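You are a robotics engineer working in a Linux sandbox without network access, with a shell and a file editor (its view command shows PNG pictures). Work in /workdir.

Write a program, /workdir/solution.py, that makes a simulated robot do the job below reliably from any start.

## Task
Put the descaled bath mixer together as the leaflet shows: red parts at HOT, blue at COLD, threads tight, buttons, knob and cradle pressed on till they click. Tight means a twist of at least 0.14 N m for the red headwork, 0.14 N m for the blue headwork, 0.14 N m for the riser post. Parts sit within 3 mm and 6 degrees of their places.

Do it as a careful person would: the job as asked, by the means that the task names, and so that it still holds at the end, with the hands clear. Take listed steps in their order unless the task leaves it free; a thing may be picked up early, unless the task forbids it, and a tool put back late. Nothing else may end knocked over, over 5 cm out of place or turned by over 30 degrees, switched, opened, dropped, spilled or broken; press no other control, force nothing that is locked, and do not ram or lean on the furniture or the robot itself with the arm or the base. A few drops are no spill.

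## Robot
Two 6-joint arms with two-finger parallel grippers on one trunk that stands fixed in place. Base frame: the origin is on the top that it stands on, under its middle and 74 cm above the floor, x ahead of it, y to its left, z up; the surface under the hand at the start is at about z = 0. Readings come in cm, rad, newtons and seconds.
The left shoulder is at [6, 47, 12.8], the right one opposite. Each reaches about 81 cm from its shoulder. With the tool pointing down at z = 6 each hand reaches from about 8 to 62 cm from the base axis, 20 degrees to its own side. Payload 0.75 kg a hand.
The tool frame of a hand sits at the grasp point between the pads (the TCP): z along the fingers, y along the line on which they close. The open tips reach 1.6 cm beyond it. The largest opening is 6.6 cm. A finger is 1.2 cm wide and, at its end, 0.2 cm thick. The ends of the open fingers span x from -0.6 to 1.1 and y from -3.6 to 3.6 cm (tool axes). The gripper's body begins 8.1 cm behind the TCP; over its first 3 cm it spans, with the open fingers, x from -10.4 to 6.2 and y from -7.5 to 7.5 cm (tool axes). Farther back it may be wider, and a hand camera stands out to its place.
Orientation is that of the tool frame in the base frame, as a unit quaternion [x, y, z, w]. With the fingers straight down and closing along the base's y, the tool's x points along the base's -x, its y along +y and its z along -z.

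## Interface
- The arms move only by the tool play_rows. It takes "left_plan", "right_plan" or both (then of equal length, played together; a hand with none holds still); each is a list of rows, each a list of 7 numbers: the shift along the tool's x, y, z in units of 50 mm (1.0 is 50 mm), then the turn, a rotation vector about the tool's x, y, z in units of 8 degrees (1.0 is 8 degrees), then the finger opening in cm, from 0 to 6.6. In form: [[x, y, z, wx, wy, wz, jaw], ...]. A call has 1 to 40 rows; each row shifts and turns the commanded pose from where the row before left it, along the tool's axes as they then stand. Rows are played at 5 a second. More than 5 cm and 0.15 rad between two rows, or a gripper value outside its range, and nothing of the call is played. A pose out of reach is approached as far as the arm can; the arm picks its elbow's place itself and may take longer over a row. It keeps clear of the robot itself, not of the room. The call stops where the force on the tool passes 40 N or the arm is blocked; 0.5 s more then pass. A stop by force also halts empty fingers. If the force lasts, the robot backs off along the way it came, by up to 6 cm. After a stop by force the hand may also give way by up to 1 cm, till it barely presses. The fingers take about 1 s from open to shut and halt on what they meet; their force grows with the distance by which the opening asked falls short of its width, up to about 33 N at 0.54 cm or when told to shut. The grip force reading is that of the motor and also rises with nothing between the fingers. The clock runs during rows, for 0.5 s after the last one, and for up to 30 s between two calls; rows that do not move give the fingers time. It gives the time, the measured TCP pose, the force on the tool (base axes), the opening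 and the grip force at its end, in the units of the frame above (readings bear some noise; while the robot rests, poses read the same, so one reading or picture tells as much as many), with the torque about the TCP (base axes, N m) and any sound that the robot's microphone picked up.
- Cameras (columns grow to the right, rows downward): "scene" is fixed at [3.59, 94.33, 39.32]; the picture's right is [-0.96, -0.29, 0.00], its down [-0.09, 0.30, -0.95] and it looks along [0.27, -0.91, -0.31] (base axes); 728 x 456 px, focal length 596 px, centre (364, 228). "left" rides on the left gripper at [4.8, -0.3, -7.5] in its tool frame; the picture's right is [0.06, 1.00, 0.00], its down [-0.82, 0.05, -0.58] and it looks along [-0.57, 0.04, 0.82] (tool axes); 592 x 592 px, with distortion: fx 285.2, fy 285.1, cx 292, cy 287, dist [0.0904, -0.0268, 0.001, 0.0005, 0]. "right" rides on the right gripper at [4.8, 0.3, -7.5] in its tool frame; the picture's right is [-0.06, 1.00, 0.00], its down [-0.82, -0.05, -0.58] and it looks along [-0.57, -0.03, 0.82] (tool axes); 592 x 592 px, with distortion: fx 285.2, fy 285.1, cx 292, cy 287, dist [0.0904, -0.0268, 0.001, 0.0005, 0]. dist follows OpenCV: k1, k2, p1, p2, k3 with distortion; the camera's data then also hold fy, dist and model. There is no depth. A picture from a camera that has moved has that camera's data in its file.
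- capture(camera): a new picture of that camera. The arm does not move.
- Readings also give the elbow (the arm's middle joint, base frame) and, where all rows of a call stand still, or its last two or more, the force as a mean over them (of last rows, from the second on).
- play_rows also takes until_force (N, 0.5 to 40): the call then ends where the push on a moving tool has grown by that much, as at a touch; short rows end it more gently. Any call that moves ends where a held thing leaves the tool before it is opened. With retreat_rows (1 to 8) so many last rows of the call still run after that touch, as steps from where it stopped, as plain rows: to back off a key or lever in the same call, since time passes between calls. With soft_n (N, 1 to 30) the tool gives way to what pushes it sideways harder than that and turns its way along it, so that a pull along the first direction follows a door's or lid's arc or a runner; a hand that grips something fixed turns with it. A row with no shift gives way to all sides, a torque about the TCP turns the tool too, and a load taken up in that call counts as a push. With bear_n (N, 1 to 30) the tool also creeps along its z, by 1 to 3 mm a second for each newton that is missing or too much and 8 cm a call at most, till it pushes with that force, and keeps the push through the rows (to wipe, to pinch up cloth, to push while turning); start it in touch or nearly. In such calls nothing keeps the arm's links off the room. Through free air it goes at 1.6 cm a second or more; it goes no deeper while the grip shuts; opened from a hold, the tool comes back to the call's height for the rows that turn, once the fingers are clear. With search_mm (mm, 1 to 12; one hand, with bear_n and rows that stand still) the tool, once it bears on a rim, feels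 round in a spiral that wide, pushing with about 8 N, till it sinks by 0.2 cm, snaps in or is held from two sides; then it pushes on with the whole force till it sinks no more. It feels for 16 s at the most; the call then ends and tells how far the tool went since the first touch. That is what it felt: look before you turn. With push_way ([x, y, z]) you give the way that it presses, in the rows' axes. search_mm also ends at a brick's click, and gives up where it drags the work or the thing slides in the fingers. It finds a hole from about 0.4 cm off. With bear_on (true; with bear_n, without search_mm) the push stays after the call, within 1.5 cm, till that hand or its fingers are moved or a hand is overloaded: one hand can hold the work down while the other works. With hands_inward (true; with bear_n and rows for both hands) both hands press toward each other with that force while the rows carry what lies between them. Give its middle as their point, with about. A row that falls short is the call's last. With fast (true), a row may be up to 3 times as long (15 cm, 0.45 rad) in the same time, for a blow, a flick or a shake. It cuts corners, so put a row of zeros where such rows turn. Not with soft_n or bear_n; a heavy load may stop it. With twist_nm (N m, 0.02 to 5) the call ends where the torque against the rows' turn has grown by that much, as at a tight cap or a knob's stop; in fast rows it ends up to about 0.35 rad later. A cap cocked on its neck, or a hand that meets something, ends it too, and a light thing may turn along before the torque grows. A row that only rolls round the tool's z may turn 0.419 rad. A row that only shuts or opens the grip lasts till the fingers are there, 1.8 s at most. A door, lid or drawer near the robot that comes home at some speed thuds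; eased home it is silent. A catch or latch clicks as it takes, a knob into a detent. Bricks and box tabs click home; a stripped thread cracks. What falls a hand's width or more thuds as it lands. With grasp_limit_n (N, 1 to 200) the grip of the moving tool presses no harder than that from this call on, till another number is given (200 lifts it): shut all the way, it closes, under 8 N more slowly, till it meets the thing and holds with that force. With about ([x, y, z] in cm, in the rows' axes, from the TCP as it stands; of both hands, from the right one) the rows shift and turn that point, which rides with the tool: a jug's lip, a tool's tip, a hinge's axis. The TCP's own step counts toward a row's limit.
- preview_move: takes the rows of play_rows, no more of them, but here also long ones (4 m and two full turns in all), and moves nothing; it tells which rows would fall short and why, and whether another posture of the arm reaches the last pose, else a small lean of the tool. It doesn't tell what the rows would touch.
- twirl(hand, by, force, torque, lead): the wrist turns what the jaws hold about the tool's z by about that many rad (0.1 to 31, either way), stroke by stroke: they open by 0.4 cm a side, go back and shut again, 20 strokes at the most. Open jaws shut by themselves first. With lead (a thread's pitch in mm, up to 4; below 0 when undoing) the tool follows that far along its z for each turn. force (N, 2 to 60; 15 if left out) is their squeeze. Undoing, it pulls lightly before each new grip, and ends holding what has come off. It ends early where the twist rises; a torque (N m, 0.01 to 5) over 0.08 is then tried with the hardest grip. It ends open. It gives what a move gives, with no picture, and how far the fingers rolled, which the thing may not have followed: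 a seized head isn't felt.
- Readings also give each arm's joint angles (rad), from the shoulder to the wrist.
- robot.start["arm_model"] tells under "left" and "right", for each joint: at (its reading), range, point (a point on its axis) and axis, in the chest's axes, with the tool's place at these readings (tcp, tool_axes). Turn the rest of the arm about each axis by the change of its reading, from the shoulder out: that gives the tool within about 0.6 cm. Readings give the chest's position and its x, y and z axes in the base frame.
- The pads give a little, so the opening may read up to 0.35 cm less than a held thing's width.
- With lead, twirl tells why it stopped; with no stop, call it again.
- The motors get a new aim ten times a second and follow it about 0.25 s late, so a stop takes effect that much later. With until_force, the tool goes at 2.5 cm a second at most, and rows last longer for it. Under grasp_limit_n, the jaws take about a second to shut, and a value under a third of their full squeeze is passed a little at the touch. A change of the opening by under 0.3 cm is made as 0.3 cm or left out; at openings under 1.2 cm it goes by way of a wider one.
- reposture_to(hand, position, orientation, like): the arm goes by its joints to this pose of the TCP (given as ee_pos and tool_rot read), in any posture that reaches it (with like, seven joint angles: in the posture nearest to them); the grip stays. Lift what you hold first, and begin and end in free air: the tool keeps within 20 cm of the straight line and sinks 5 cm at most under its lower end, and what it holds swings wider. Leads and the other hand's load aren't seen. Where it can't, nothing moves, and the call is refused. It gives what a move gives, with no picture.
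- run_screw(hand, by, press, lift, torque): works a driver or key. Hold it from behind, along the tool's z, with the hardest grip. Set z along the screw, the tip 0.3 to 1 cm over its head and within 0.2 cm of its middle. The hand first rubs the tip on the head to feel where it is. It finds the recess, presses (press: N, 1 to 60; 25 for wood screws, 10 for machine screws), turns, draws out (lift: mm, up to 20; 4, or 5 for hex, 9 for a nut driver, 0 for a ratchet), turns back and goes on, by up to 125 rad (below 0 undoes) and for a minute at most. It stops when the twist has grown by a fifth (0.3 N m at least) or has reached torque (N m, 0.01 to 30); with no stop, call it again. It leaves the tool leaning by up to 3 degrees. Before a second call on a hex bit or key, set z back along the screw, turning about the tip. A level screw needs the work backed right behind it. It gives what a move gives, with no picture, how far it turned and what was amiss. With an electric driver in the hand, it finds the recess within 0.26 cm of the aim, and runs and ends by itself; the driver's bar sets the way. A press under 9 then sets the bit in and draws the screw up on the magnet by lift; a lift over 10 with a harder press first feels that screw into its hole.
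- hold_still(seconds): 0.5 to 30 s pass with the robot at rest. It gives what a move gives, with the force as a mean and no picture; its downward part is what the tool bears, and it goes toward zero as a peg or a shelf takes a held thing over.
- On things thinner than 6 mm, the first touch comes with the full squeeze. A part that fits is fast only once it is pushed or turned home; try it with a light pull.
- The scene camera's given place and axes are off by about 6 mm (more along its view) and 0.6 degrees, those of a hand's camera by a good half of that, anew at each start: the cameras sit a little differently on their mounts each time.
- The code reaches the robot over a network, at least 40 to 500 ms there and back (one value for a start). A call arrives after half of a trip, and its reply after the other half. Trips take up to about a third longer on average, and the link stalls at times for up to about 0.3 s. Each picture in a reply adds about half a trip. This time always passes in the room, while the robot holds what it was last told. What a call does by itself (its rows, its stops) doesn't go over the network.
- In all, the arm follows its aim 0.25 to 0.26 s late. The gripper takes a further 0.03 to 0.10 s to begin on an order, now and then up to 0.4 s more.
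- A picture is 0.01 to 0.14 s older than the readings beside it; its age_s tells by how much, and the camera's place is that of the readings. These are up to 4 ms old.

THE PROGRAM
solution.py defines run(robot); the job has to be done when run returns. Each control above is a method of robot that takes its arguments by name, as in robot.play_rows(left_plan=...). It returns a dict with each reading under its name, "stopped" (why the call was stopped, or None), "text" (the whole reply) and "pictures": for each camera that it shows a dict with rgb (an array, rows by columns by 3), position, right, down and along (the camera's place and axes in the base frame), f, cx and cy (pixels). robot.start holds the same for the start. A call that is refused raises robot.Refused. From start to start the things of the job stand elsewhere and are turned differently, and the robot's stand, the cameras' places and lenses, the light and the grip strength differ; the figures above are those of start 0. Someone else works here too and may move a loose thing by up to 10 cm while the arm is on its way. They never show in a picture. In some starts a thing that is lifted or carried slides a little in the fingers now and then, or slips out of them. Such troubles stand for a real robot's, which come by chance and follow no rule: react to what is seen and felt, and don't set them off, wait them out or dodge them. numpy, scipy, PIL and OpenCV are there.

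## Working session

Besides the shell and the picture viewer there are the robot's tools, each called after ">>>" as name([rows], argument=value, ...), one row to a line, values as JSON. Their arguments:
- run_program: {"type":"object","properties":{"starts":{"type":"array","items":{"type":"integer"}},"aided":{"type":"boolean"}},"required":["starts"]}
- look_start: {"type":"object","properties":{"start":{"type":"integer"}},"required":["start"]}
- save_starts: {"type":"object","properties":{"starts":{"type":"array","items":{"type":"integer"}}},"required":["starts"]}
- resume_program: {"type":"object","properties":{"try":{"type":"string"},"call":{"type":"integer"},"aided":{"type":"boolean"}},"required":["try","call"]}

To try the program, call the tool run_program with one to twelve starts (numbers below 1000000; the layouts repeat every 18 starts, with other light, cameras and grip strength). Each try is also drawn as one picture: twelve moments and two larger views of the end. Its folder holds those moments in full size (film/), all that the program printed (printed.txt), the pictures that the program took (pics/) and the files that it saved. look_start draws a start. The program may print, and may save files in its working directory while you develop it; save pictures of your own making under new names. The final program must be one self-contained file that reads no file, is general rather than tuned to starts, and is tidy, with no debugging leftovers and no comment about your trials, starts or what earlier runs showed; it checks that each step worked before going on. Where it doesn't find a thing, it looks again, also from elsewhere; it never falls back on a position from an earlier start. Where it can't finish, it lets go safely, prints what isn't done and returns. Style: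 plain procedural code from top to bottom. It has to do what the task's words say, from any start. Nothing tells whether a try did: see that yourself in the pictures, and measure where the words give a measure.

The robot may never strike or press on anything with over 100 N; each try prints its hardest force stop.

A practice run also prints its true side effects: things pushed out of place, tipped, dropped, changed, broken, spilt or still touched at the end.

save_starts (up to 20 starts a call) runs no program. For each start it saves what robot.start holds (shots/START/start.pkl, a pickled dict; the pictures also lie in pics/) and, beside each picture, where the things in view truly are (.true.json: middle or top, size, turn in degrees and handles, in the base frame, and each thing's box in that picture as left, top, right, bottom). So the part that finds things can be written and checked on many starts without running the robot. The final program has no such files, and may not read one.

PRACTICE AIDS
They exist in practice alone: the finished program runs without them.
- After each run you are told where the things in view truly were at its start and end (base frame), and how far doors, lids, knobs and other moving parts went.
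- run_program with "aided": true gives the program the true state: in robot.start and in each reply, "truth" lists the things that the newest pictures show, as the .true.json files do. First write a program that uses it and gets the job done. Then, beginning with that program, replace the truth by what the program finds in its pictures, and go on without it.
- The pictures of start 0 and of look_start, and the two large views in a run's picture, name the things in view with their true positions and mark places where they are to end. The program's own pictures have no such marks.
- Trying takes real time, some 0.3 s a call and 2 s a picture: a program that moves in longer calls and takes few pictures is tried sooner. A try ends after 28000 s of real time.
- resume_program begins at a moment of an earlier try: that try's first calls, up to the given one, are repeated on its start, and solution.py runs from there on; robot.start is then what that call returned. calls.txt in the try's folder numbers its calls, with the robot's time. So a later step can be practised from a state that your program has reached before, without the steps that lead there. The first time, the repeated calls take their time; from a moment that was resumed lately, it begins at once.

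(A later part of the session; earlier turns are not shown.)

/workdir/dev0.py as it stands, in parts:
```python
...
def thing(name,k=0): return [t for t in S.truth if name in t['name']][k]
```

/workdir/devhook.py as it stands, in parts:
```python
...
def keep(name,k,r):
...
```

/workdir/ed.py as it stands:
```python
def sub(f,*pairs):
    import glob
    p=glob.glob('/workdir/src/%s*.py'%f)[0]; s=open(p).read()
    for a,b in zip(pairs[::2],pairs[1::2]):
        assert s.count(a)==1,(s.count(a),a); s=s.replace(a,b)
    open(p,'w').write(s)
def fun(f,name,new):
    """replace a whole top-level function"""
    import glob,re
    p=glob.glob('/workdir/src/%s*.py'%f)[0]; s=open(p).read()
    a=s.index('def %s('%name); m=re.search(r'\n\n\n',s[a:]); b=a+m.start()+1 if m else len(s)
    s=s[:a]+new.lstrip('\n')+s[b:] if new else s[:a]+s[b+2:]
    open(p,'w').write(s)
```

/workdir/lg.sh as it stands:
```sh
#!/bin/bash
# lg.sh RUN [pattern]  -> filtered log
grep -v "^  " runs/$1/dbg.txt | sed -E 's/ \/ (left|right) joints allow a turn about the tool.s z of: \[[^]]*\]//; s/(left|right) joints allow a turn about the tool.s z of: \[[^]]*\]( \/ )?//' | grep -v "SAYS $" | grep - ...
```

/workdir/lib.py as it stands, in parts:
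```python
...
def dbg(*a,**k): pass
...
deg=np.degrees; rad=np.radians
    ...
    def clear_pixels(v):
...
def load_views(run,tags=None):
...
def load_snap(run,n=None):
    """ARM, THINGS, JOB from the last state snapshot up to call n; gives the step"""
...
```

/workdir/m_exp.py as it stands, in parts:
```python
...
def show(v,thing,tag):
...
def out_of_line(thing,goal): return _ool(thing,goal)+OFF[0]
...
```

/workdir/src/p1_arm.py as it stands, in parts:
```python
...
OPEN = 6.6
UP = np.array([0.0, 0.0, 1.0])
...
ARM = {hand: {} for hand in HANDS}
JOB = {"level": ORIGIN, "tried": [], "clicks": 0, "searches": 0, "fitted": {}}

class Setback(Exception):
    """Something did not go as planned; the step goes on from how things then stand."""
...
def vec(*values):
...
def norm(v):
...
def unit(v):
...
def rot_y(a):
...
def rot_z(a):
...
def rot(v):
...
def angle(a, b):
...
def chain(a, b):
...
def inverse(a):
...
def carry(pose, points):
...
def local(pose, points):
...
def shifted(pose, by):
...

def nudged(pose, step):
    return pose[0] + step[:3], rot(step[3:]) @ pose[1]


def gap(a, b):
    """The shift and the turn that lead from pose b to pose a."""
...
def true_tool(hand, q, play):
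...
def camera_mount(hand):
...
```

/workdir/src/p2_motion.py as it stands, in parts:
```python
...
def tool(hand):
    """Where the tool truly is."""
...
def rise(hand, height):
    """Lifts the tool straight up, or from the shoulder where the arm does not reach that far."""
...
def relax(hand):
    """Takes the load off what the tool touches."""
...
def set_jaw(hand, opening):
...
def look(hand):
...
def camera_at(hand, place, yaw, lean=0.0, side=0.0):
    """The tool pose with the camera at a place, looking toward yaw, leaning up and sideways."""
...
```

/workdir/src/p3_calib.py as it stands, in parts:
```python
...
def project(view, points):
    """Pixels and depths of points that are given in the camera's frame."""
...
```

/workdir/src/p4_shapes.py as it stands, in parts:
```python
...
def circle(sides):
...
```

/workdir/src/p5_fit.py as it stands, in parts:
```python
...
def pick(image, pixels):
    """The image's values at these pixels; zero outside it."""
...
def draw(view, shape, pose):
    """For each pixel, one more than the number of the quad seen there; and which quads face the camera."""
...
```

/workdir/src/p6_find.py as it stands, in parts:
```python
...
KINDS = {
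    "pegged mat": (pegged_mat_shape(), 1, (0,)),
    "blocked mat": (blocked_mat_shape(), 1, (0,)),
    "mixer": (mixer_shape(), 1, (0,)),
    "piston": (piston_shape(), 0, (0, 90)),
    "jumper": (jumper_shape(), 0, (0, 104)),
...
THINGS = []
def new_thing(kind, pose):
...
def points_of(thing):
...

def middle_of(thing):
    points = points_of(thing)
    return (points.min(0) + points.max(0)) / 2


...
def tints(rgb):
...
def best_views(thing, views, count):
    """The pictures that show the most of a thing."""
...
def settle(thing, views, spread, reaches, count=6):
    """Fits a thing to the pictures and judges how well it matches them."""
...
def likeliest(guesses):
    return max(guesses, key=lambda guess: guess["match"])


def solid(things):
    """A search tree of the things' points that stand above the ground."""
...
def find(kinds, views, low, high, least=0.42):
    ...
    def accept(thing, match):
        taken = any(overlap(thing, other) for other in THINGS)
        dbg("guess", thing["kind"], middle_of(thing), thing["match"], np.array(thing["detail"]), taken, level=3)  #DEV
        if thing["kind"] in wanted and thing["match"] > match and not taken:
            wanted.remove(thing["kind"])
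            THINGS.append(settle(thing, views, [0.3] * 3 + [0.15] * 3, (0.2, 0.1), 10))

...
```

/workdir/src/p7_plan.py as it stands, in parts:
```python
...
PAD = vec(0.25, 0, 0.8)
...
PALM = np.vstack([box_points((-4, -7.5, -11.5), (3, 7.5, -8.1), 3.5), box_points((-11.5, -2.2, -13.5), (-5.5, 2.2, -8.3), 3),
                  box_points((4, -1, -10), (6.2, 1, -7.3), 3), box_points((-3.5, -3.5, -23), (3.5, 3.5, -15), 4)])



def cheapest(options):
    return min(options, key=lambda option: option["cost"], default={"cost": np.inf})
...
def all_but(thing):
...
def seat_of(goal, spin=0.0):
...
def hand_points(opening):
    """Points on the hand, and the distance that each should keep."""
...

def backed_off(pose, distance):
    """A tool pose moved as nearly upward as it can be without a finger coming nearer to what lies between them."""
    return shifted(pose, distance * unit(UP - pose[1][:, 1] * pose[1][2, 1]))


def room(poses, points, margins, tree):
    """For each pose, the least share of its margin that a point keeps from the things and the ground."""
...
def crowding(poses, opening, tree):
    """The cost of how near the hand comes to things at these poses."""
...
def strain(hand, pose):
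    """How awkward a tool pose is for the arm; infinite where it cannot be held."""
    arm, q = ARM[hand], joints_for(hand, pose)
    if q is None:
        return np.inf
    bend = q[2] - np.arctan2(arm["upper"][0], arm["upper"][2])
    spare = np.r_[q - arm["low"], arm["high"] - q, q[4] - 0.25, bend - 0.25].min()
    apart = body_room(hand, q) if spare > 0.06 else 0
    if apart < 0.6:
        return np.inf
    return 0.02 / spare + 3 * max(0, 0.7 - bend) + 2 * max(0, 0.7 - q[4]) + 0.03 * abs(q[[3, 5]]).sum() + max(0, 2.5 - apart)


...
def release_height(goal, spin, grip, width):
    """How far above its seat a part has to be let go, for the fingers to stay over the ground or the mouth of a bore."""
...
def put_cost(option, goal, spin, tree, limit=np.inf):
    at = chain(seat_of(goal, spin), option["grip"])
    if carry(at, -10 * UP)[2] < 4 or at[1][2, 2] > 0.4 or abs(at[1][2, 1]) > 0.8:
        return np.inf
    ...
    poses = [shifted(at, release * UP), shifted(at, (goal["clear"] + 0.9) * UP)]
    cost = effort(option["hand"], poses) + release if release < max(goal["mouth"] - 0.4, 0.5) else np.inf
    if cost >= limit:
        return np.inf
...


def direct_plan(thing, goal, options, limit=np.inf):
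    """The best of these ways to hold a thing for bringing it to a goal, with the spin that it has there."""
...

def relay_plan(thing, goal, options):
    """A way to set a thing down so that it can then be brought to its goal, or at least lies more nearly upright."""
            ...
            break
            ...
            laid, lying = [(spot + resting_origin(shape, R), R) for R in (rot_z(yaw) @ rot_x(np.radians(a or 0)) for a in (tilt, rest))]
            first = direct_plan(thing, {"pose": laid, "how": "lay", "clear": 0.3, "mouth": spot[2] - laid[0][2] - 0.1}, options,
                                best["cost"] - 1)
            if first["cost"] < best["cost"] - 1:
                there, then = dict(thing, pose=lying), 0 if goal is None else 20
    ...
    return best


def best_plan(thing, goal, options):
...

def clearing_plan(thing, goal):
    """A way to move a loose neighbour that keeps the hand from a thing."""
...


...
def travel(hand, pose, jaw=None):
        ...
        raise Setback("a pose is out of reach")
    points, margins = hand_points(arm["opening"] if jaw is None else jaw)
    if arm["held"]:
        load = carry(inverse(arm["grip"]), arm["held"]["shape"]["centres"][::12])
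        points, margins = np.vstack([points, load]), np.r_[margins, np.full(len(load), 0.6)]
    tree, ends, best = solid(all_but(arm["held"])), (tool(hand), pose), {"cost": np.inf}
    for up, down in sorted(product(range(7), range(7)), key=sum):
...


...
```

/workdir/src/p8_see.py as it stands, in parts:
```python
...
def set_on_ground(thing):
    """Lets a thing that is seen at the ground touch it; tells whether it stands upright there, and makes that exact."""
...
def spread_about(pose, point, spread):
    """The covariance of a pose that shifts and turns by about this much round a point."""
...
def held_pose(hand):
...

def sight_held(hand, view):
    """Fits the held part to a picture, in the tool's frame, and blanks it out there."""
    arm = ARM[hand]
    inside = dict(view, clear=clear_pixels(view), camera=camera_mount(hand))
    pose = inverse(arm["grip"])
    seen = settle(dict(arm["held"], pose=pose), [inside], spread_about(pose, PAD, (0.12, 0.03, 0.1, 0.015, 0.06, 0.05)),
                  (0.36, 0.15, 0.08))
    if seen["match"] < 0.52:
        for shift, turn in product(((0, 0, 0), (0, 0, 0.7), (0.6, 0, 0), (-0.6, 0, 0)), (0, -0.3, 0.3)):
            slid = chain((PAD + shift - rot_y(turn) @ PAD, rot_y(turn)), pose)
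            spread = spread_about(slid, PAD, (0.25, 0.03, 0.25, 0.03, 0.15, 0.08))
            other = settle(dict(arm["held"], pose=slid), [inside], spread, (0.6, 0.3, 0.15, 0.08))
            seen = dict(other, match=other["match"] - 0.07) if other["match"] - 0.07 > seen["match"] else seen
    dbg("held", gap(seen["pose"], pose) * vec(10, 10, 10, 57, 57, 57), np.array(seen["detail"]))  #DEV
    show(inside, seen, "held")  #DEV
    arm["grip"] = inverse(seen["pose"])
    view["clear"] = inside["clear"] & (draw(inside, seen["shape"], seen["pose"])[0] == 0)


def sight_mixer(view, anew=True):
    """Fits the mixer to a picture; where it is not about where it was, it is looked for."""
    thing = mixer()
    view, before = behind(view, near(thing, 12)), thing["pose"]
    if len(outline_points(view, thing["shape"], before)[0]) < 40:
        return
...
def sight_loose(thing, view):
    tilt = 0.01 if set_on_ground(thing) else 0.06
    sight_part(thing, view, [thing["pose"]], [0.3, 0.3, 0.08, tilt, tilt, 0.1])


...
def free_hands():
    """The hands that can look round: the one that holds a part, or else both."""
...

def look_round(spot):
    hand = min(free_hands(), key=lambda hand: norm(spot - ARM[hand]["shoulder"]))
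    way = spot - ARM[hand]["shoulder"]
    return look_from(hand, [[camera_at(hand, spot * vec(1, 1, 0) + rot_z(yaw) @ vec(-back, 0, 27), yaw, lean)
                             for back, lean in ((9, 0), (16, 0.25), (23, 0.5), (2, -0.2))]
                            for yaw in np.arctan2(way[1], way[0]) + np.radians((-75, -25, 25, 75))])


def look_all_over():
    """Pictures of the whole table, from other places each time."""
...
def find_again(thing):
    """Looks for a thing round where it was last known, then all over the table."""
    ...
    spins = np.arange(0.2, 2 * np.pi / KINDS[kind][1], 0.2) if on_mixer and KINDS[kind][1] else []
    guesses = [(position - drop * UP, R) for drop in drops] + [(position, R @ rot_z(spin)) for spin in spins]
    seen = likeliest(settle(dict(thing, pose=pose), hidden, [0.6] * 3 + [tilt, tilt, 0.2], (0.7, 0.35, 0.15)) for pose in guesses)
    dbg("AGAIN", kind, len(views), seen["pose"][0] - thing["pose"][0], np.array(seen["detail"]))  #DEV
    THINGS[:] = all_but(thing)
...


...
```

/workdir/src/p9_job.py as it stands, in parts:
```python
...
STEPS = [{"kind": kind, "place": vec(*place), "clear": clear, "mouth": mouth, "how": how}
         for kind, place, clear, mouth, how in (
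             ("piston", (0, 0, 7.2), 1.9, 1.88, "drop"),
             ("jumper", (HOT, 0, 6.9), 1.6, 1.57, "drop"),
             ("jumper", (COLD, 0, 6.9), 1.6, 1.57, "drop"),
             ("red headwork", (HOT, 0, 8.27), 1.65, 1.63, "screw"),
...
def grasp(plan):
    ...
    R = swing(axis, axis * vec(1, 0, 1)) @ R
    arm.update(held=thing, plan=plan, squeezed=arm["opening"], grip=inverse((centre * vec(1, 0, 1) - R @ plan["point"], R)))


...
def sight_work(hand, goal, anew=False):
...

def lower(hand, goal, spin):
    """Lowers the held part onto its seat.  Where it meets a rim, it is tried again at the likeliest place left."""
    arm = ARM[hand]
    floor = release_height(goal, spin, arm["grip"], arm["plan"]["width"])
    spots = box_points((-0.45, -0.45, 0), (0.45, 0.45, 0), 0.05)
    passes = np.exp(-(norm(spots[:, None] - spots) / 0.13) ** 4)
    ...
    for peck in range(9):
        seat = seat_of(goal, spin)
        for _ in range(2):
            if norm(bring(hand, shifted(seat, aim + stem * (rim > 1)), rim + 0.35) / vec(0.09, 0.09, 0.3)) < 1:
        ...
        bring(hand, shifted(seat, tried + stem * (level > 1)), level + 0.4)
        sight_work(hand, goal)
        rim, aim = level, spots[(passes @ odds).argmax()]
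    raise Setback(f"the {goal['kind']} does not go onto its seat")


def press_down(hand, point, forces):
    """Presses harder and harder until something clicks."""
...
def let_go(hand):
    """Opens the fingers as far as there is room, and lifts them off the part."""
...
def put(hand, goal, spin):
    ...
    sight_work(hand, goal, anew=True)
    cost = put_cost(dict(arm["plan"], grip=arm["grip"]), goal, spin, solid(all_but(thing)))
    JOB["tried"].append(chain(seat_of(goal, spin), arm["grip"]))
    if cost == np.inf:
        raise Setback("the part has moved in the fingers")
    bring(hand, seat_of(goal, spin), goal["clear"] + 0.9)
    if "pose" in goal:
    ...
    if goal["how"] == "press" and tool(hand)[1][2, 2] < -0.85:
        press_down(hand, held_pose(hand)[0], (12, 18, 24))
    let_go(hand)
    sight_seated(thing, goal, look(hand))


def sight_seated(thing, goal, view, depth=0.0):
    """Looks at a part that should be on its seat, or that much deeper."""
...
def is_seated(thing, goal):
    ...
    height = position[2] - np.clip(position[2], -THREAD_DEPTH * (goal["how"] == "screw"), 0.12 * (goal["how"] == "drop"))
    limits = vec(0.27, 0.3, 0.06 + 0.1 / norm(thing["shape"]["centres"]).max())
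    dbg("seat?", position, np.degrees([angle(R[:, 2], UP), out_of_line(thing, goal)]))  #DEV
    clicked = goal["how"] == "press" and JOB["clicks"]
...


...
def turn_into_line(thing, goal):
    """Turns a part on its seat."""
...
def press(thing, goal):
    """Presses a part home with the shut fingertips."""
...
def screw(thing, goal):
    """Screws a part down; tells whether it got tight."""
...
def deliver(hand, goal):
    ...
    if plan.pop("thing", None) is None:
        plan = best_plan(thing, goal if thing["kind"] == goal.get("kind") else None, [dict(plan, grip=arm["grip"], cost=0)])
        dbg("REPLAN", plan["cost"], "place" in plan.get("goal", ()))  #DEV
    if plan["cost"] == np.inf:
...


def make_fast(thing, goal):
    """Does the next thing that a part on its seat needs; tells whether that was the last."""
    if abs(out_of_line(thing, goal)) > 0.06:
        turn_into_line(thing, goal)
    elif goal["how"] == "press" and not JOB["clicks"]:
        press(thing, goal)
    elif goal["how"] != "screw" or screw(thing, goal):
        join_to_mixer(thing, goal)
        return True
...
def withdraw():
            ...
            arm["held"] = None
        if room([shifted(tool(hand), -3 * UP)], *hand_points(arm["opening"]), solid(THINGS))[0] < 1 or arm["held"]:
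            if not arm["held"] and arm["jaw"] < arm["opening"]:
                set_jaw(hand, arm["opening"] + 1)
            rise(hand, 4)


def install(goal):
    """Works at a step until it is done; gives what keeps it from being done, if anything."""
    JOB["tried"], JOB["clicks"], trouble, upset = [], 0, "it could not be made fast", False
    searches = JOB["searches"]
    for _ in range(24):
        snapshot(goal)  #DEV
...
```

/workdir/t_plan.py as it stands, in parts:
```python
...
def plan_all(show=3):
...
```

```bash
cd /workdir && cat > e1.py <<'EOF'
from ed import *
fun('p8','sight_held','''
def sight_held(hand, view):
    """Fits the held part to a picture, in the tool's frame, and blanks it out there."""
    arm = ARM[hand]
    inside = dict(view, clear=clear_pixels(view), camera=camera_mount(hand))
    pose = inverse(arm["grip"])

    def slid(shift, turn, spread, reaches, doubt):
        start = shifted(turned_about(pose, PAD, rot_y(turn)), shift)
        return settle(dict(arm["held"], pose=start, doubt=doubt), [inside], spread_about(start, PAD, spread), reaches)

    firm, loose = (0.12, 0.03, 0.1, 0.015, 0.06, 0.05), (0.25, 0.03, 0.25, 0.03, 0.15, 0.08)
    shifts = vec((0, 0, 0), (0.3, 0, 0), (-0.3, 0, 0), (0, 0, 0.35), (0, 0, -0.35))
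    turns = np.arange(-2, 3) * min(0.2, 0.3 / norm(carry(pose, arm["held"]["shape"]["centres"]) - PAD).max())
    fits = [slid(0, 0, firm, (0.36, 0.15, 0.08), 0)]
    fits += [slid(shift, turn, firm, (0.25, 0.12, 0.08), 0.06) for shift, turn in product(shifts, turns)]
    if likeliest(fits)["match"] < 0.52:
        fits += [slid(shift, turn, loose, (0.6, 0.3, 0.15, 0.08), 0.08) for shift, turn in product(2 * shifts, (0, -0.35, 0.35))]
    seen = likeliest(fits)
    dbg("held", gap(seen["pose"], pose) * vec(10, 10, 10, 57, 57, 57), np.array(seen["detail"]), seen["doubt"])  #DEV
    show(inside, seen, "held")  #DEV
    arm["grip"] = inverse(seen["pose"])
    view["clear"] = inside["clear"] & (draw(inside, seen["shape"], seen["pose"])[0] == 0)
''')
sub('p1','''def nudged(pose, step):''','''def turned_about(pose, point, R):
    return chain((point - R @ point, R), pose)


def nudged(pose, step):''')
sub('p6','''    return max(guesses, key=lambda guess: guess["match"])
''','''    return max(guesses, key=lambda guess: guess["match"] - guess.get("doubt", 0))


def right_way_round(thing, views):
    """A knob's two ends differ by little but the bore; where that shows at the other one, it is taken end for end."""
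    if thing["kind"] != "knob":
        return thing
    length, rings, wrong = thing["shape"]["centres"][:, 2].max(), np.vstack([0.12 * circle(8), 0.6 * circle(8)]), 0
    for view, (height, way) in product(best_views(thing, views, 8), ((0, -1), (length, 1))):
        end = carry(thing["pose"], np.c_[rings, np.full(16, height)])
        pixels = project(view, local(view["camera"], end))[0]
        if way * unit(view["camera"][0] - end[0]) @ thing["pose"][1][:, 2] > 0.35 and pick(clear_pixels(view), pixels).all():
            centre, rim = np.median(tints(pick(view["rgb"], pixels))[:, 2].reshape(2, 8), 1)
            wrong += way * np.clip(rim - centre - 0.2, -0.1, 0.3)
    if wrong > 0:
        thing["pose"] = chain(thing["pose"], (length * UP, rot_y(np.pi)))
        thing["pose"] = settle(dict(thing), views, [0.3] * 3 + [0.15] * 3, (0.35, 0.2, 0.1), 10)["pose"]
    dbg("knob end", wrong)  #DEV
    return thing
''','''            THINGS.append(settle(thing, views, [0.3] * 3 + [0.15] * 3, (0.2, 0.1), 10))''',
'''            THINGS.append(right_way_round(settle(thing, views, [0.3] * 3 + [0.15] * 3, (0.2, 0.1), 10), views))''',
'''def middle_of(thing):''','''def size_of(thing):
    return norm(thing["shape"]["centres"]).max()


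def middle_of(thing):''')
sub('p8','''    tilt = 0.01 if set_on_ground(thing) else 0.06
''','''    tilt = 0.01 if set_on_ground(thing) else min(0.06, 0.25 / size_of(thing))
''','''    guesses = [(position - drop * UP, R) for drop in drops] + [(position, R @ rot_z(spin)) for spin in spins]
    seen = likeliest(settle(dict(thing, pose=pose), hidden, [0.6] * 3 + [tilt, tilt, 0.2], (0.7, 0.35, 0.15)) for pose in guesses)
''','''    leans = [k * min(0.35, 1.5 / size_of(thing)) * np.r_[way, 0] for k in (1, 2) for way in circle(6) if kind != "mixer"]
    guesses = [dict(thing, pose=(position - drop * UP, R)) for drop in drops]
    guesses += [dict(thing, pose=(position, R @ rot_z(spin))) for spin in spins]
    guesses += [dict(thing, pose=turned_about(thing["pose"], spot, rot(lean)), doubt=0.03) for lean in leans]
    seen = likeliest(settle(guess, hidden, [0.6] * 3 + [tilt, tilt, 0.2], (0.7, 0.35, 0.15)) for guess in guesses)
    seen = right_way_round(seen, hidden)
''')
fun('p8','look_round','''
def look_round(spot):
    """Pictures of a spot from four sides."""
    hand = min(free_hands(), key=lambda hand: norm(spot - ARM[hand]["shoulder"]))
    way, above = spot - ARM[hand]["shoulder"], max(27 - spot[2], 16)
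    return look_from(hand, [[camera_at(hand, spot + above * (rot_z(yaw) @ vec(-back, 0, 1)), yaw, lean)
                             for back, lean in ((0.38, 0), (0.66, 0.25), (0.95, 0.5), (1.3, 0.75), (0.1, -0.2))]
                            for yaw in np.arctan2(way[1], way[0]) + np.radians((-75, -25, 25, 75))])
''')
EOF
python3 e1.py; cat > t_lr.py <<'EOF'
from lib import *
def look_from(hand,choices):
    tree=solid(THINGS); out=[]
    for poses in choices:
        for lift,(i,pose) in product((0,4,8,-3),enumerate(poses)):
            pose=shifted(pose,lift*UP)
            if strain(hand,pose)<np.inf and crowding([pose,shifted(pose,-3*UP)],OPEN,tree)<0.1:
                v={'hand':hand,'camera':chain(pose,camera_mount(hand)),'jaw':6.6,'rgb':np.zeros((592,592,3),np.uint8)}
                P=points_of(T)[T['shape']['centres'][:,0]<-7] if T['kind']=='handset' else points_of(T)
                out.append('%d/%d:%.2f'%(lift,i,pick(clear_pixels(v),project(v,local(v['camera'],P))[0]).mean())); break
        else: out.append('--')
    return out
for r in sorted(glob.glob('runs/01[35]_*')):
    g=load_snap(r[5:]); s=r[5:]
    for k in (16,10,15):
        T=new_thing(STEPS[k]['kind'],seat_of(STEPS[k])); THINGS.append(T)
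        s+=' | '+' '.join(look_round(middle_of(T))); THINGS.pop()
    print(s)
EOF
python3 t_lr.py
```

```text
Traceback (most recent call last):
  File "/workdir/src/p2_motion.py", line 62, in send
    reply = JOB["robot"].play_rows(**{hand + "_plan": rows[k:k + 40]}, **options)
            ~~~^^^^^^^^^
KeyError: 'robot'

During handling of the above exception, another exception occurred:

Traceback (most recent call last):
  File "/workdir/t_lr.py", line 17, in <module>
    s+=' | '+' '.join(look_round(middle_of(T))); THINGS.pop()
                      ~~~~~~~~~~^^^^^^^^^^^^^^
  File "/workdir/src/p8_see.py", line 123, in look_round
    return look_from(hand, [[camera_at(hand, spot + above * (rot_z(yaw) @ vec(-back, 0, 1)), yaw, lean)
  File "/workdir/src/p8_see.py", line 106, in look_from
    travel(hand, pose, None if held else OPEN)
    ~~~~~~^^^^^^^^^^^^^^^^^^^^^^^^^^^^^^^^^^^^
  File "/workdir/src/p7_plan.py", line 298, in travel
    follow(hand, sum([leg + leg[-1:] for leg in best["legs"] if abs(leg[-1] - start).max() > 1e-6], []) or [goal], jaw)
    ~~~~~~^^^^^^^^^^^^^^^^^^^^^^^^^^^^^^^^^^^^^^^^^^^^^^^^^^^^^^^^^^^^^^^^^^^^^^^^^^^^^^^^^^^^^^^^^^^^^^^^^^^^^^^^^^^^^
  File "/workdir/src/p2_motion.py", line 87, in follow
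    send(hand, aims + aims[-1:] * rest, jaw)
    ~~~~^^^^^^^^^^^^^^^^^^^^^^^^^^^^^^^^^^^^
  File "/workdir/src/p2_motion.py", line 63, in send
    except JOB["robot"].Refused as refusal:
           ~~~^^^^^^^^^
KeyError: 'robot'
```

```bash
cd /workdir && sed -i 's/^for r in sorted/import lib; lib.look_from=look_from\nfor r in sorted/' t_lr.py && python3 t_lr.py
```

```text
013_start15 | -- 0/1:0.59 0/2:1.00 -- | 0/1:1.00 0/0:1.00 0/0:1.00 0/1:1.00 | -- 0/1:1.00 0/1:1.00 --
013_start16 | -- 0/1:1.00 0/1:1.00 -- | -3/0:1.00 0/1:1.00 0/1:1.00 -3/3:1.00 | -- 0/1:1.00 0/1:1.00 --
013_start17 | -- 0/1:0.94 0/1:1.00 -- | 0/0:1.00 0/0:1.00 0/0:1.00 0/0:1.00 | -- 0/1:1.00 0/1:1.00 --
013_start19 | -- 0/1:0.86 0/1:1.00 -3/1:0.46 | 0/0:1.00 0/0:1.00 0/0:1.00 0/2:1.00 | -- 0/1:1.00 0/1:1.00 --
013_start20 | 0/0:0.94 0/0:1.00 0/0:1.00 0/1:0.97 | 0/0:1.00 0/0:1.00 0/0:1.00 0/0:1.00 | 0/1:1.00 0/0:1.00 0/1:1.00 -3/1:1.00
013_start22 | -- 0/1:0.93 0/1:1.00 -3/1:0.46 | 0/0:1.00 0/0:1.00 0/0:1.00 0/0:1.00 | -- 0/1:1.00 0/1:1.00 --
013_start24 | -3/2:1.00 0/1:1.00 0/1:0.99 -- | -3/1:1.00 0/1:1.00 0/2:1.00 -3/3:1.00 | -3/1:1.00 0/1:1.00 0/1:1.00 -3/2:1.00
013_start25 | -- 0/2:1.00 0/2:1.00 -- | 0/0:1.00 0/0:1.00 0/0:1.00 0/0:1.00 | -- 0/2:1.00 0/2:1.00 --
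013_start28 | -3/1:1.00 0/0:0.88 0/0:1.00 0/1:1.00 | 0/0:1.00 0/0:1.00 0/0:1.00 0/1:1.00 | -3/1:0.99 0/1:1.00 0/1:1.00 -3/1:1.00
013_start44 | 0/0:0.65 0/0:1.00 0/0:0.96 0/0:0.98 | 0/2:1.00 0/1:1.00 0/0:1.00 0/0:1.00 | 0/0:1.00 0/0:1.00 0/0:1.00 0/0:1.00
015_start108 | -- 0/1:0.94 0/1:1.00 -- | 0/0:1.00 0/0:1.00 0/1:1.00 0/2:1.00 | -- 0/1:1.00 0/1:1.00 --
015_start109 | -- 0/1:0.91 0/1:1.00 -3/1:0.43 | 0/0:1.00 0/0:1.00 0/0:1.00 0/2:1.00 | -- 0/1:1.00 0/1:1.00 --
015_start110 | 0/0:0.91 0/0:1.00 0/0:1.00 0/1:0.97 | 0/2:1.00 0/1:1.00 0/0:1.00 0/0:1.00 | 0/1:1.00 0/0:1.00 0/1:1.00 -3/2:1.00
015_start111 | -- 0/1:1.00 0/1:0.95 -- | 0/2:1.00 0/1:1.00 0/0:1.00 0/0:1.00 | -- 0/1:1.00 0/1:1.00 --
015_start112 | -- 0/1:0.89 0/1:1.00 -3/1:0.46 | 0/0:1.00 0/0:1.00 0/0:1.00 0/0:1.00 | -- 0/1:1.00 0/1:1.00 --
015_start113 | -- 0/1:0.93 0/1:1.00 -- | 0/0:1.00 0/0:1.00 0/1:1.00 0/2:1.00 | -- 0/1:1.00 0/1:1.00 --
015_start114 | -3/2:1.00 0/1:1.00 0/1:0.97 -- | -- 0/1:1.00 0/2:1.00 -- | -3/1:1.00 0/1:1.00 0/1:1.00 -3/1:1.00
015_start115 | -- 0/2:1.00 0/2:1.00 -- | 0/0:1.00 0/0:1.00 0/1:1.00 0/2:1.00 | -- 0/1:1.00 0/2:1.00 --
015_start116 | -- 0/2:1.00 0/2:1.00 -- | -- 0/1:1.00 0/2:1.00 -- | -- 0/2:1.00 0/2:1.00 --
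015_start117 | -3/1:1.00 0/1:0.90 0/1:1.00 -3/1:0.53 | 0/0:1.00 0/0:1.00 0/1:1.00 0/2:1.00 | -- 0/1:1.00 0/1:1.00 --
015_start118 | -3/1:1.00 0/0:0.90 0/0:1.00 0/1:0.91 | 0/0:1.00 0/0:1.00 0/0:1.00 0/1:1.00 | -3/1:0.99 0/1:1.00 0/1:1.00 -3/1:1.00
015_start119 | -3/1:1.00 0/1:0.93 0/1:1.00 -3/1:0.47 | 0/0:1.00 0/0:1.00 0/1:1.00 0/2:1.00 | -- 0/1:1.00 0/1:1.00 --
```

```bash
cd /workdir && cat > e2.py <<'EOF'
from ed import *
fun('p8','look_round','''
def look_round(spot):
    """Pictures of a spot from four sides."""
    hand = min(free_hands(), key=lambda hand: norm(spot - ARM[hand]["shoulder"]))
    way, above = spot - ARM[hand]["shoulder"], max(27 - spot[2], 16)
    stances = (0.38, 0), (0.66, 0.25), (0.95, 0.5), (1.3, 0.75), (0.1, -0.2)
    return look_from(hand, [[camera_at(hand, spot + above * (rot_z(yaw) @ vec(-back, 0, 1)), yaw, lean)
                             for yaw, (back, lean) in product(np.arctan2(way[1], way[0]) + np.radians(sides), stances)]
                            for sides in ((-75, -50), (-20,), (20,), (75, 50))])
''')
sub('p7','''(3.5, 3.5, -15), 4)])



def''','''(3.5, 3.5, -15), 4)])


def''',
'''    return 0.02 / spare + 3 * max(0, 0.7 - bend) + 2 * max(0, 0.7 - q[4]) + 0.03 * abs(q[[3, 5]]).sum() + max(0, 2.5 - apart)
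''','''    stretch = 3 * max(0, 0.7 - bend) + 12 * max(0, 0.55 - bend) + 2 * max(0, 0.7 - q[4])
    return 0.02 / spare + stretch + 0.03 * abs(q[[3, 5]]).sum() + max(0, 2.5 - apart)
''',
'''if release < max(goal["mouth"] - 0.4, 0.5) else np.inf''','''if release < max(goal["mouth"] - 0.4, goal.get("fall", 0.5)) else np.inf''',
'''def relay_plan(thing, goal, options):''','''def relay_plan(thing, goal, options, fall=0.5):''',
'''            first = direct_plan(thing, {"pose": laid, "how": "lay", "clear": 0.3, "mouth": spot[2] - laid[0][2] - 0.1}, options,
                                best["cost"] - 1)
''','''            halt = {"pose": laid, "how": "lay", "clear": 0.3 + (fall > 1), "mouth": spot[2] - laid[0][2] - 0.1, "fall": fall}
            first = direct_plan(thing, halt, options, best["cost"] - 1)
''',
'''def clearing_plan(thing, goal):''','''def second_plans(hand, goal):
    """Yields plans for a part in the hand whose first plan has failed, in the order in which they are wanted."""
    arm = ARM[hand]
    thing, options = arm["held"], [dict(arm["plan"], grip=arm["grip"], cost=0)]
    back = {"pose": thing["pose"], "how": "lay", "clear": 1.5, "mouth": -np.inf}
    if arm["plan"].get("missed"):
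        yield direct_plan(thing, back, options) if thing["kind"] == "handset" else relay_plan(thing, goal, options)
    yield best_plan(thing, goal, options)
    if thing["kind"] != "handset":
        yield relay_plan(thing, goal, options, 2.0)
    yield direct_plan(thing, back, options)


def clearing_plan(thing, goal):''',
'''    points, margins = hand_points(arm["opening"] if jaw is None else jaw)
    if arm["held"]:
        load = carry(inverse(arm["grip"]), arm["held"]["shape"]["centres"][::12])
        points, margins = np.vstack([points, load]), np.r_[margins, np.full(len(load), 0.6)]
''','''    points, margins = laden_points(hand, arm["opening"] if jaw is None else jaw)
''',
'''def backed_off(pose, distance):''','''def laden_points(hand, opening):
    """Points on the hand and on what it holds, and the distance that each should keep."""
    arm, (points, margins) = ARM[hand], hand_points(opening)
    load = carry(inverse(arm["grip"]), arm["held"]["shape"]["centres"][::12]) if arm["held"] else np.zeros((0, 3))
    return np.vstack([points, load]), np.r_[margins, np.full(len(load), 0.6)]


def backed_off(pose, distance):''')

sub('p9','''def lower(hand, goal, spin):''','''def check_grip(hand, goal, spin):
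    """Makes sure that the held part, as it now sits in the fingers, can still be brought to its goal."""
    arm = ARM[hand]
    if put_cost(dict(arm["plan"], grip=arm["grip"]), goal, spin, solid(all_but(arm["held"]))) == np.inf:
        raise Setback("the part has moved in the fingers")


def check_upright(hand):
    if angle(held_pose(hand)[1][:, 2], UP) > 0.2:
        raise Setback("the part has tipped in the fingers")


def lower(hand, goal, spin):''',
'''    floor = release_height(goal, spin, arm["grip"], arm["plan"]["width"])
    spots =''','''    spots =''',
'''        seat = seat_of(goal, spin)
        for _ in range(2):''','''        seat, floor = seat_of(goal, spin), release_height(goal, spin, arm["grip"], arm["plan"]["width"])
        for _ in range(2):''',
'''        sight_work(hand, goal)
        rim, aim = level, spots[(passes @ odds).argmax()]
''','''        sight_work(hand, goal)
        check_upright(hand)
        check_grip(hand, goal, spin)
        rim, aim = level, spots[(passes @ odds).argmax()]
    arm["plan"]["missed"] = True
''',
'''    cost = put_cost(dict(arm["plan"], grip=arm["grip"]), goal, spin, solid(all_but(thing)))
    JOB["tried"].append(chain(seat_of(goal, spin), arm["grip"]))
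    if cost == np.inf:
        raise Setback("the part has moved in the fingers")
''','''    JOB["tried"].append(chain(seat_of(goal, spin), arm["grip"]))
    check_grip(hand, goal, spin)
''',
'''        press_down(hand, held_pose(hand)[0], (12, 18, 24))
    let_go(hand)
    sight_seated(thing, goal, look(hand))
''','''        press_down(hand, held_pose(hand)[0], (12,) if KINDS[thing["kind"]][1] else (12, 18, 24))
    if goal["how"] == "press" and not JOB["clicks"]:
        relax(hand)
        sight_held(hand, look(hand))
        check_upright(hand)
    let_go(hand)
    sight_seated(thing, goal, look(hand))
    if thing["kind"] == "handset":
        find_again(thing)
''',
'''    limits = vec(0.27, 0.3, 0.06 + 0.1 / norm(thing["shape"]["centres"]).max())
''','''    limits = vec(0.27, 0.3, 0.05 + 0.005 * min(len(JOB["tried"]), 8) + 0.1 / size_of(thing))
''',
'''        plan = best_plan(thing, goal if thing["kind"] == goal.get("kind") else None, [dict(plan, grip=arm["grip"], cost=0)])
''','''        plans = second_plans(hand, goal if thing["kind"] == goal.get("kind") else None)
        plan = next((plan for plan in plans if plan["cost"] < np.inf), {"cost": np.inf})
''',
'''    if abs(out_of_line(thing, goal)) > 0.06:
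        turn_into_line(thing, goal)
    elif goal["how"] == "press" and not JOB["clicks"]:
        press(thing, goal)
    elif goal["how"] != "screw" or screw(thing, goal):
''','''    askew, turnable = abs(out_of_line(thing, goal)), KINDS[thing["kind"]][1] > 1 and not JOB["clicks"] and JOB["turns"] < 5
    if turnable and askew > (0.035 if goal["how"] == "press" else 0.055) + 0.008 * JOB["turns"]:
        JOB["turns"] += 1
        turn_into_line(thing, goal)
    elif goal["how"] == "press" and not JOB["clicks"]:
        press(thing, goal)
    elif goal["how"] != "screw" or screw(thing, goal):
        if askew > np.radians(6):
            print(f"Not done: the {thing['kind']} stands {np.degrees(askew):.0f} degrees askew.")
''',
'''        if room([shifted(tool(hand), -3 * UP)], *hand_points(arm["opening"]), solid(THINGS))[0] < 1 or arm["held"]:
            if not arm["held"] and arm["jaw"] < arm["opening"]:
                set_jaw(hand, arm["opening"] + 1)
            rise(hand, 4)
''','''        below = [shifted(tool(hand), -depth * UP) for depth in np.arange(0, 3.1, 0.75)]
        if room(below, *laden_points(hand, arm["opening"]), solid(all_but(arm["held"]))).min() < 1:
            if not arm["held"] and arm["jaw"] < arm["opening"]:
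                set_jaw(hand, arm["opening"] + 1)
            rise(hand, 6.5 if arm["held"] else 4)
''',
'''    JOB["tried"], JOB["clicks"], trouble, upset = [], 0, "it could not be made fast", False
    searches = JOB["searches"]
''','''    JOB.update(tried=[], clicks=0, turns=0)
    searches, trouble, upset = JOB["searches"], "it could not be made fast", False
''')
sub('p1','''"clicks": 0, "searches"''','''"clicks": 0, "turns": 0, "searches"''')
EOF
python3 e2.py && python3 t_lr.py | cut -c1-60 | tail -12; cat bench.py; cat t_plan.py
```

```text
015_start108 | 0/6:0.92 0/1:0.96 0/1:1.00 0/6:1.00 | 0/0:1.0
015_start109 | 0/6:0.95 0/1:0.92 0/1:1.00 0/6:1.00 | 0/0:1.0
015_start110 | 0/0:0.91 0/0:1.00 0/0:1.00 0/1:0.97 | 0/2:1.0
015_start111 | 0/7:1.00 0/1:1.00 0/1:0.97 0/7:0.90 | 0/2:1.0
015_start112 | 0/6:0.95 0/1:0.90 0/1:1.00 0/6:1.00 | 0/0:1.0
015_start113 | 0/7:0.91 0/1:0.94 0/1:1.00 0/7:1.00 | 0/0:1.0
015_start114 | 0/6:1.00 0/1:1.00 0/1:0.92 0/6:1.00 | 0/6:1.0
015_start115 | 0/7:1.00 0/2:1.00 0/2:1.00 0/7:1.00 | 0/0:1.0
015_start116 | 0/8:0.84 0/2:1.00 0/2:1.00 0/8:1.00 | 0/7:1.0
015_start117 | 0/6:0.92 0/1:0.91 0/1:1.00 0/6:1.00 | 0/0:1.0
015_start118 | 0/6:0.95 0/0:0.90 0/0:1.00 0/1:0.91 | 0/0:1.0
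015_start119 | 0/6:0.97 0/1:0.94 0/1:1.00 0/6:1.00 | 0/0:1.0
from lib import *
import lib
NAMES={'mixer':'bath mixer body','jumper':'washer jumper','shroud':'bell shroud','piston':'diverter piston','handle':'cross handle','handset':'shower handset','red button':'red index button','blue button':'blue index button','knob':'diverter knob','riser':'riser post','cradle':'handset cradle'}
RUNS={s:'007_start%d'%s for s in (0,1,2,3,5,7,9,11)}; RUNS.update({s:'010_start%d'%s for s in (4,6,8,10,12,13)})
for d in sorted(glob.glob('/workdir/runs/0*_start*')):
    r=os.path.basename(d); s=int(r.split('start')[1])
    if int(r[:3])>11 and s not in RUNS and os.path.exists(d+'/stash.pkl'): RUNS[s]=r
def strip(T): return [dict(t,shape=None if t['kind'] in KINDS else t['shape']) for t in T]
def dress(T): return [dict(t,shape=t['shape'] or KINDS[t['kind']][0]) for t in T]
def world0(s):
    run=RUNS[s]; JOB['level']=ORIGIN; THINGS.clear(); V=load_any(run); f=f'runs/{run}/slabs.pkl'
    for h in HANDS: learn_table_colour(h,[v for v in V if v['hand']==h])
    if not os.path.exists(f):
        find(SLABS,V,*TABLE); level_world(V); find_leaflet(); pickle.dump((strip(THINGS),JOB['level'],[v['camera'] for v in V]),open(f,'wb'))
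    T,JOB['level'],C=pickle.load(open(f,'rb')); THINGS[:]=dress(T)
    for v,c in zip(V,C): v['camera']=c
    return V
def judge(s):
    out=[]
    for t in THINGS:
        c=[(norm(middle_of(t)-o['centre']),o) for o in truth(s) if o['name']==NAMES.get(t['kind'],t['kind'])]
        if c and t['kind']!='mixer':
            d,o=min(c,key=lambda x:x[0]); a=deg(angle(t['pose'][1][:,2],UP))
            if d>1.3 or abs(a-o['tilt'])>8 and t['kind']!='piston' or t['match']<0.55: out.append('%s d%.1f t%d/%d m%.2f'%(t['kind'],d,a,o['tilt'],t['match']))
    return out
if __name__=='__main__':
    f=open('find%s.txt'%sys.argv[1],'w')
    def dbg(*a,**k): print(*[('%.2f'%x if isinstance(x,(float,np.floating)) else x) for x in a],file=f,flush=True)
    lib.dbg=dbg
    for s in map(int,sys.argv[1:]):
        V=world0(s); dbg('START',s); t=time.time(); m=find([x['kind'] for x in STEPS],V,*TABLE)
        pickle.dump((strip(THINGS),JOB['level'],{h:ARM[h]['cal'] for h in HANDS}),open(f'runs/{RUNS[s]}/found.pkl','wb'))
        print(s,'%.0fs'%(time.time()-t),'missing',m,judge(s),flush=True)
"""offline planner test: t_plan.py SEED N...   (SEED 0 = as found; else loose parts scattered)"""
from bench import *
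import lib
def world(s,seed=0):
    boot(RUNS[s]); T,JOB['level'],cal=pickle.load(open(f'runs/{RUNS[s]}/found.pkl','rb')); THINGS[:]=dress(T); JOB['tried']=[]
    foot = joined(lathe([(10.5, 0, BLACK), (9, 7, BLACK), (5, 8, BLACK), (5, 17, BLACK), (0, 17)], ORIGIN, circle(48), 1))
    THINGS.extend({"kind": "arm", "shape": foot, "pose": (ARM[hand]["shoulder"] * vec(1, 1, 0), EYE)} for hand in HANDS)
    for h in HANDS: ARM[h].update(cal=cal[h],q=solve(h,(vec(22,46*np.sign(ARM[h]['shoulder'][1]),24),DOWN)),held=None,opening=6.6)
    for t in THINGS: set_on_ground(t)
    if seed:
        rng=np.random.default_rng(seed*100+s)
        for t in THINGS:
            if t['kind'].split()[-1] in HOLDS and t['kind'] not in('handset',) and rng.random()<0.5:
                tr=solid(all_but(t)); old=t['pose']
                for _ in range(30):
                    tl=[x for x in KINDS[t['kind']][2] if 80<x<110]; tilt=tl[0] if tl and (rng.random()<0.3 or old[1][2,2]<0.5) else 0
                    R=rot_z(rng.uniform(0,6.28))@rot_x(rad(tilt)); p=middle_of(dict(t,pose=old))*vec(1,1,0)+np.r_[rng.uniform(-7,7,2),0]; p[2]=ground_height(p)
                    t['pose']=(p+resting_origin(t['shape'],R),R); P=points_of(t)
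                    if tr.query(P)[0].min()>1.2 and (P[:,2]-ground_height(P)).min()>-0.05: break
                    t['pose']=old
def plan_all(show=3):
    out=[]
    for step in STEPS:
        for it in range(4):
            t1=time.time(); p=plan_fetch([t for t in THINGS if t['kind']==step['kind']],step)
            txt='%s %.1f'%(step['kind'].replace('headwork','hw').replace('button','bt'),p['cost'])
            if p['cost']<np.inf: txt+=' t%d %s%d/%d'%(deg(angle(p['thing']['pose'][1][:,2],UP)),p['hand'][0],p['key'][2],p['key'][0])+('n' if p['spare']<1 else '')
            if time.time()-t1>15: txt+=' (%.0fs)'%(time.time()-t1)
            if p['cost']==np.inf: thing=[t for t in THINGS if t['kind']==step['kind']][0]; out.append(txt+' at %s t%d'%(middle_of(thing).round(),deg(angle(thing['pose'][1][:,2],UP)))); break
            thing=p['thing']
            if 'place' in p['goal']:
                if p['cost']>show or it: out.append(txt)
                break
            thing['pose']=seat_of(p['goal'],p['spin']); tl=deg(angle(thing['pose'][1][:,2],UP)); out.append(txt+' RELAY %s t%d'%(thing['kind'] if thing['kind']!=step['kind'] else '',round(tl)))
            if 1<tl<79:
                R=levelled(thing['pose'][1]) if tl<tipping_tilt(thing['shape']) else rot(unit(np.cross(UP,thing['pose'][1][:,2]))*rad(KINDS[thing['kind']][2][1]-tl))@thing['pose'][1]
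                c=middle_of(thing)*vec(1,1,0); thing['pose']=(c+ground_height(c)*UP+resting_origin(thing['shape'],R),R)
        thing['pose']=seat_of(step)
        if step['how']=='screw':
            q=screwing_plan(thing,step)
            if q['cost']>2: out.append('scr %.1f %.1f'%(q['cost'],q.get('stroke',0)))
        fix_to_mixer(thing,step)
    return ' | '.join(out)
if __name__=='__main__':
  for s in map(int,sys.argv[2:]):
    world(s,int(sys.argv[1])); t0=time.time(); o=plan_all(); print(s,'%.0fs'%(time.time()-t0),o,flush=True)
```

```bash
cd /workdir && cat > e3.py <<'EOF'
from ed import *
sub('p7','''    if arm["plan"].get("missed"):
''','''    if arm["misses"] > 1:
''')
sub('p9','''    arm["plan"]["missed"] = True
''','''    arm["misses"] += 1
''','''        plans = second_plans(''','''        arm["misses"] += 1
        plans = second_plans(''',
'''    arm.update(held=thing, plan=plan, squeezed=arm["opening"], grip=inverse((centre * vec(1, 0, 1) - R @ plan["point"], R)))
''','''    grip = inverse((centre * vec(1, 0, 1) - R @ plan["point"], R))
    arm.update(held=thing, plan=plan, grip=grip, squeezed=arm["opening"], misses=0)
''')
EOF
python3 e3.py
cat > t_knob2.py <<'EOF'
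from lib import *
import lib
W=[]
lib.dbg=lambda *a,**k: W.append(a[1]) if a[0]=='knob end' else None
for r in sorted(glob.glob('runs/01[35]_*')):
    run=r[5:]; A=load_views(run,['survey']); load_snap(run,int(sorted(glob.glob(r+'/state*'))[0][-8:-4]))
    for v in A: v['camera']=chain(true_tool(v['hand'],v['q'],v['play']),camera_mount(v['hand']))
    t=[t for t in THINGS if t['kind']=='knob'][0]; W.clear()
    a=settle(dict(t),A,[.3]*3+[.15]*3,(.35,.2,.1),10); b=settle(dict(t,pose=chain(a['pose'],(2.2*UP,rot_y(np.pi)))),A,[.3]*3+[.15]*3,(.35,.2,.1),10)
    right_way_round(a,A); right_way_round(b,A); print(run,'tilt %.0f'%deg(angle(t['pose'][1][:,2],UP)),np.array(W))
EOF
python3 t_knob2.py > a.txt 2>&1 &
cat > t_plan2.py <<'EOF'
from t_plan import *
import t_plan
t_plan.fix_to_mixer=join_to_mixer
for r in sys.argv[1:]:
    run=r[5:]; load_snap(run,int(sorted(glob.glob(r+'/state*'))[0][-8:-4])); JOB['fitted']={}; t0=time.time(); o=plan_all(); print(run,'%.0fs'%(time.time()-t0),o,flush=True)
EOF
timeout 560 python3 t_plan2.py runs/015_start11[4-7] runs/013_start1[5-7]; wait; cat a.txt
```

```text
013_start15 tilt 0 [-0.8  0.7]
013_start16 tilt 0 [-0.7  0.6]
013_start17 tilt 0 [-0.6  0.7]
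013_start19 tilt 0 [-0.7  0.6]
013_start20 tilt 0 [-0.7  0.6]
013_start22 tilt 0 [-0.7  0.7]
013_start24 tilt 0 [-0.5  0.5]
013_start25 tilt 0 [-0.7  0.6]
013_start28 tilt 0 [-0.8  0.7]
013_start44 tilt 0 [-0.8  0.7]
015_start108 tilt 0 [-0.8  0.7]
015_start109 tilt 0 [-0.7  0.6]
015_start110 tilt 0 [-0.7  0.7]
015_start111 tilt 0 [-0.8  0.7]
015_start112 tilt 0 [-0.7  0.6]
015_start113 tilt 0 [-0.7  0.6]
015_start114 tilt 0 [-0.5  0.4]
015_start115 tilt 0 [-0.7  0.7]
015_start116 tilt 0 [-0.8  0.7]
015_start117 tilt 85 [ 0.52 -0.54]
015_start118 tilt 0 [-0.7  0.6]
015_start119 tilt 0 [-0.7  0.6]Traceback (most recent call last):
  File "/workdir/t_plan2.py", line 5, in <module>
    run=r[5:]; load_snap(run,int(sorted(glob.glob(r+'/state*'))[0][-8:-4])); JOB['fitted']={}; t0=time.time(); o=plan_all(); print(run,'%.0fs'%(time.time()-t0),o,flush=True)
                                                                                                                 ~~~~~~~~^^
  File "/workdir/t_plan.py", line 29, in plan_all
    if p['cost']==np.inf: thing=[t for t in THINGS if t['kind']==step['kind']][0]; out.append(txt+' at %s t%d'%(middle_of(thing).round(),deg(angle(thing['pose'][1][:,2],UP)))); break
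                                ~~~~~~~~~~~~~~~~~~~~~~~~~~~~~~~~~~~~~~~~~~~~~~^^^
IndexError: list index out of range
```

```bash
cd /workdir && sed -i 's/^    for step in STEPS:$/    for step in [g for k,g in enumerate(STEPS) if k not in (11,13)]:/' t_plan.py && (timeout 560 python3 t_plan2.py runs/015_start11[4-7] > a.txt 2>&1 & timeout 560 python3 t_plan2.py runs/013_start1[5-7] runs/015_start111; wait; cat a.txt)
```

```text
013_start15 167s jumper 4.9 t103 l60/2 (130s) RELAY  t30 | jumper 0.8 t0 r10/1 | handle 2.5 t0 r0/0 RELAY  t0 | handle 1.0 t0 l0/0
013_start16 37s handle 2.5 t0 r0/0 RELAY  t0 | handle 1.0 t0 l10/0
013_start17 38s piston 3.2 t90 l70/1 | handle 2.0 t0 r0/0 RELAY  t0 | handle 0.5 t0 l0/0 | scr 2.9 0.0 | cradle 4.3 t0 r0/0 RELAY  t0 | cradle 3.2 t0 l-20/0 | handset 3.5 t5 r60/0
015_start111 31s handle 2.0 t0 r0/0 RELAY  t0 | handle 0.5 t0 l0/0 | cradle 3.5 t0 r-20/0
015_start114 61s jumper 10.4 t104 l-80/2n (23s) RELAY  t30 | jumper 0.9 t0 l10/1 | blue hw 3.5 t89 l-90/1
015_start115 38s piston 3.2 t90 l70/1 | handle 2.1 t0 r0/0 RELAY  t0 | handle 0.6 t0 l0/0 | scr 3.4 0.0 | cradle 3.6 t0 r-20/0
015_start116 37s cradle 1.2 t0 r0/0 RELAY  t0 | cradle 0.1 t0 l0/0 | handset 3.7 t5 r100/0
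015_start117 34s handle 1.9 t0 r0/0 RELAY  t0 | handle 0.5 t0 l0/0 | cradle 3.4 t0 r-20/0
```

```bash
cd /workdir && ./lg.sh 015_start112 "PLAN red button|AGAIN|FOUND" | head; ls runs/015_start112/state* | tail -32 | tr '\n' ' ' | sed 's/runs\/015_start112\///g'; echo; ./lg.sh 015_start116 "PLAN (cradle|handset)" | head -4;  ./lg.sh 015_start117 "PLAN (knob)" | head -4; for r in 014_start39 014_start41 015_start108 015_start118 015_start119 015_start117 015_start111 015_start114; do ./lg.sh $r "PLAN (handset)" | head -1; done
```

```text
[328 796s] AGAIN handle 4 [-0.17 -0.07  0.25] [0.66 1.   4.  ]
[328 796s] FOUND handle [13.92 -0.    1.26] 1.26 0.658
[391 919s] PLAN red button 0.484 red button direct left (1, 0, 0) [16.15 24.26  1.17]
[420 982s] AGAIN red button 4 [ 0.12 -0.16 -0.17] [0.52 1.   4.  ]
[420 982s] FOUND red button [33.55 11.69 14.49] 15.1 0.522
[420 982s] PLAN red button 0.304 red button direct left (1, 0, 0) [33.55 11.69 14.49]
state0311.pkl state0319.pkl state0328.pkl state0334.pkl state0348.pkl state0355.pkl state0370.pkl state0378.pkl state0391.pkl state0397.pkl state0412.pkl state0420.pkl state0426.pkl state0476.pkl state0526.pkl state0578.pkl state0625.pkl state0671.pkl state0720.pkl state0770.pkl state0774.pkl state0775.pkl state0776.pkl state0777.pkl state0778.pkl state0779.pkl state0780.pkl state0781.pkl state0782.pkl state0783.pkl state0784.pkl state0785.pkl 
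[531 1008s] PLAN cradle 1.23 cradle relay right (0, 0, 0) [ 26.7  -28.82   3.03]
[554 1053s] PLAN cradle 0.124 cradle direct left (0, 0, 0) [14.09 -4.08  2.23]
[589 1112s] PLAN handset 2.82 handset direct right (0, 0, 100) [ 35.62 -25.3    3.24]
[396 890s] PLAN knob 1.93 knob direct left (0, 0, 40) [31.92 17.46  1.1 ]
[355 723s] PLAN handset 0.882 handset direct right (0, 0, -110) [ 47.56 -27.14   3.25]
[371 732s] PLAN handset 1.18 handset direct right (0, 0, 60) [ 38.94 -30.02   3.25]
[757 1371s] PLAN handset 1.79 handset direct right (0, 0, 60) [ 40.05 -27.05   3.24]
[609 1245s] PLAN handset 1.51 handset direct right (0, 0, 60) [ 44.21 -25.99   3.23]
[570 1061s] PLAN handset 0.953 handset direct right (0, 0, 70) [ 36.7  -29.98   3.27]
[838 1649s] PLAN handset 1.18 handset direct right (0, 0, 60) [ 39.92 -27.77   3.25]
[636 1159s] PLAN handset 0.88 handset direct right (0, 0, -110) [ 47.49 -27.1    3.25]
[571 1095s] PLAN handset 0.484 handset direct right (0, 0, 90) [ 38.11 -32.76   3.24]
```

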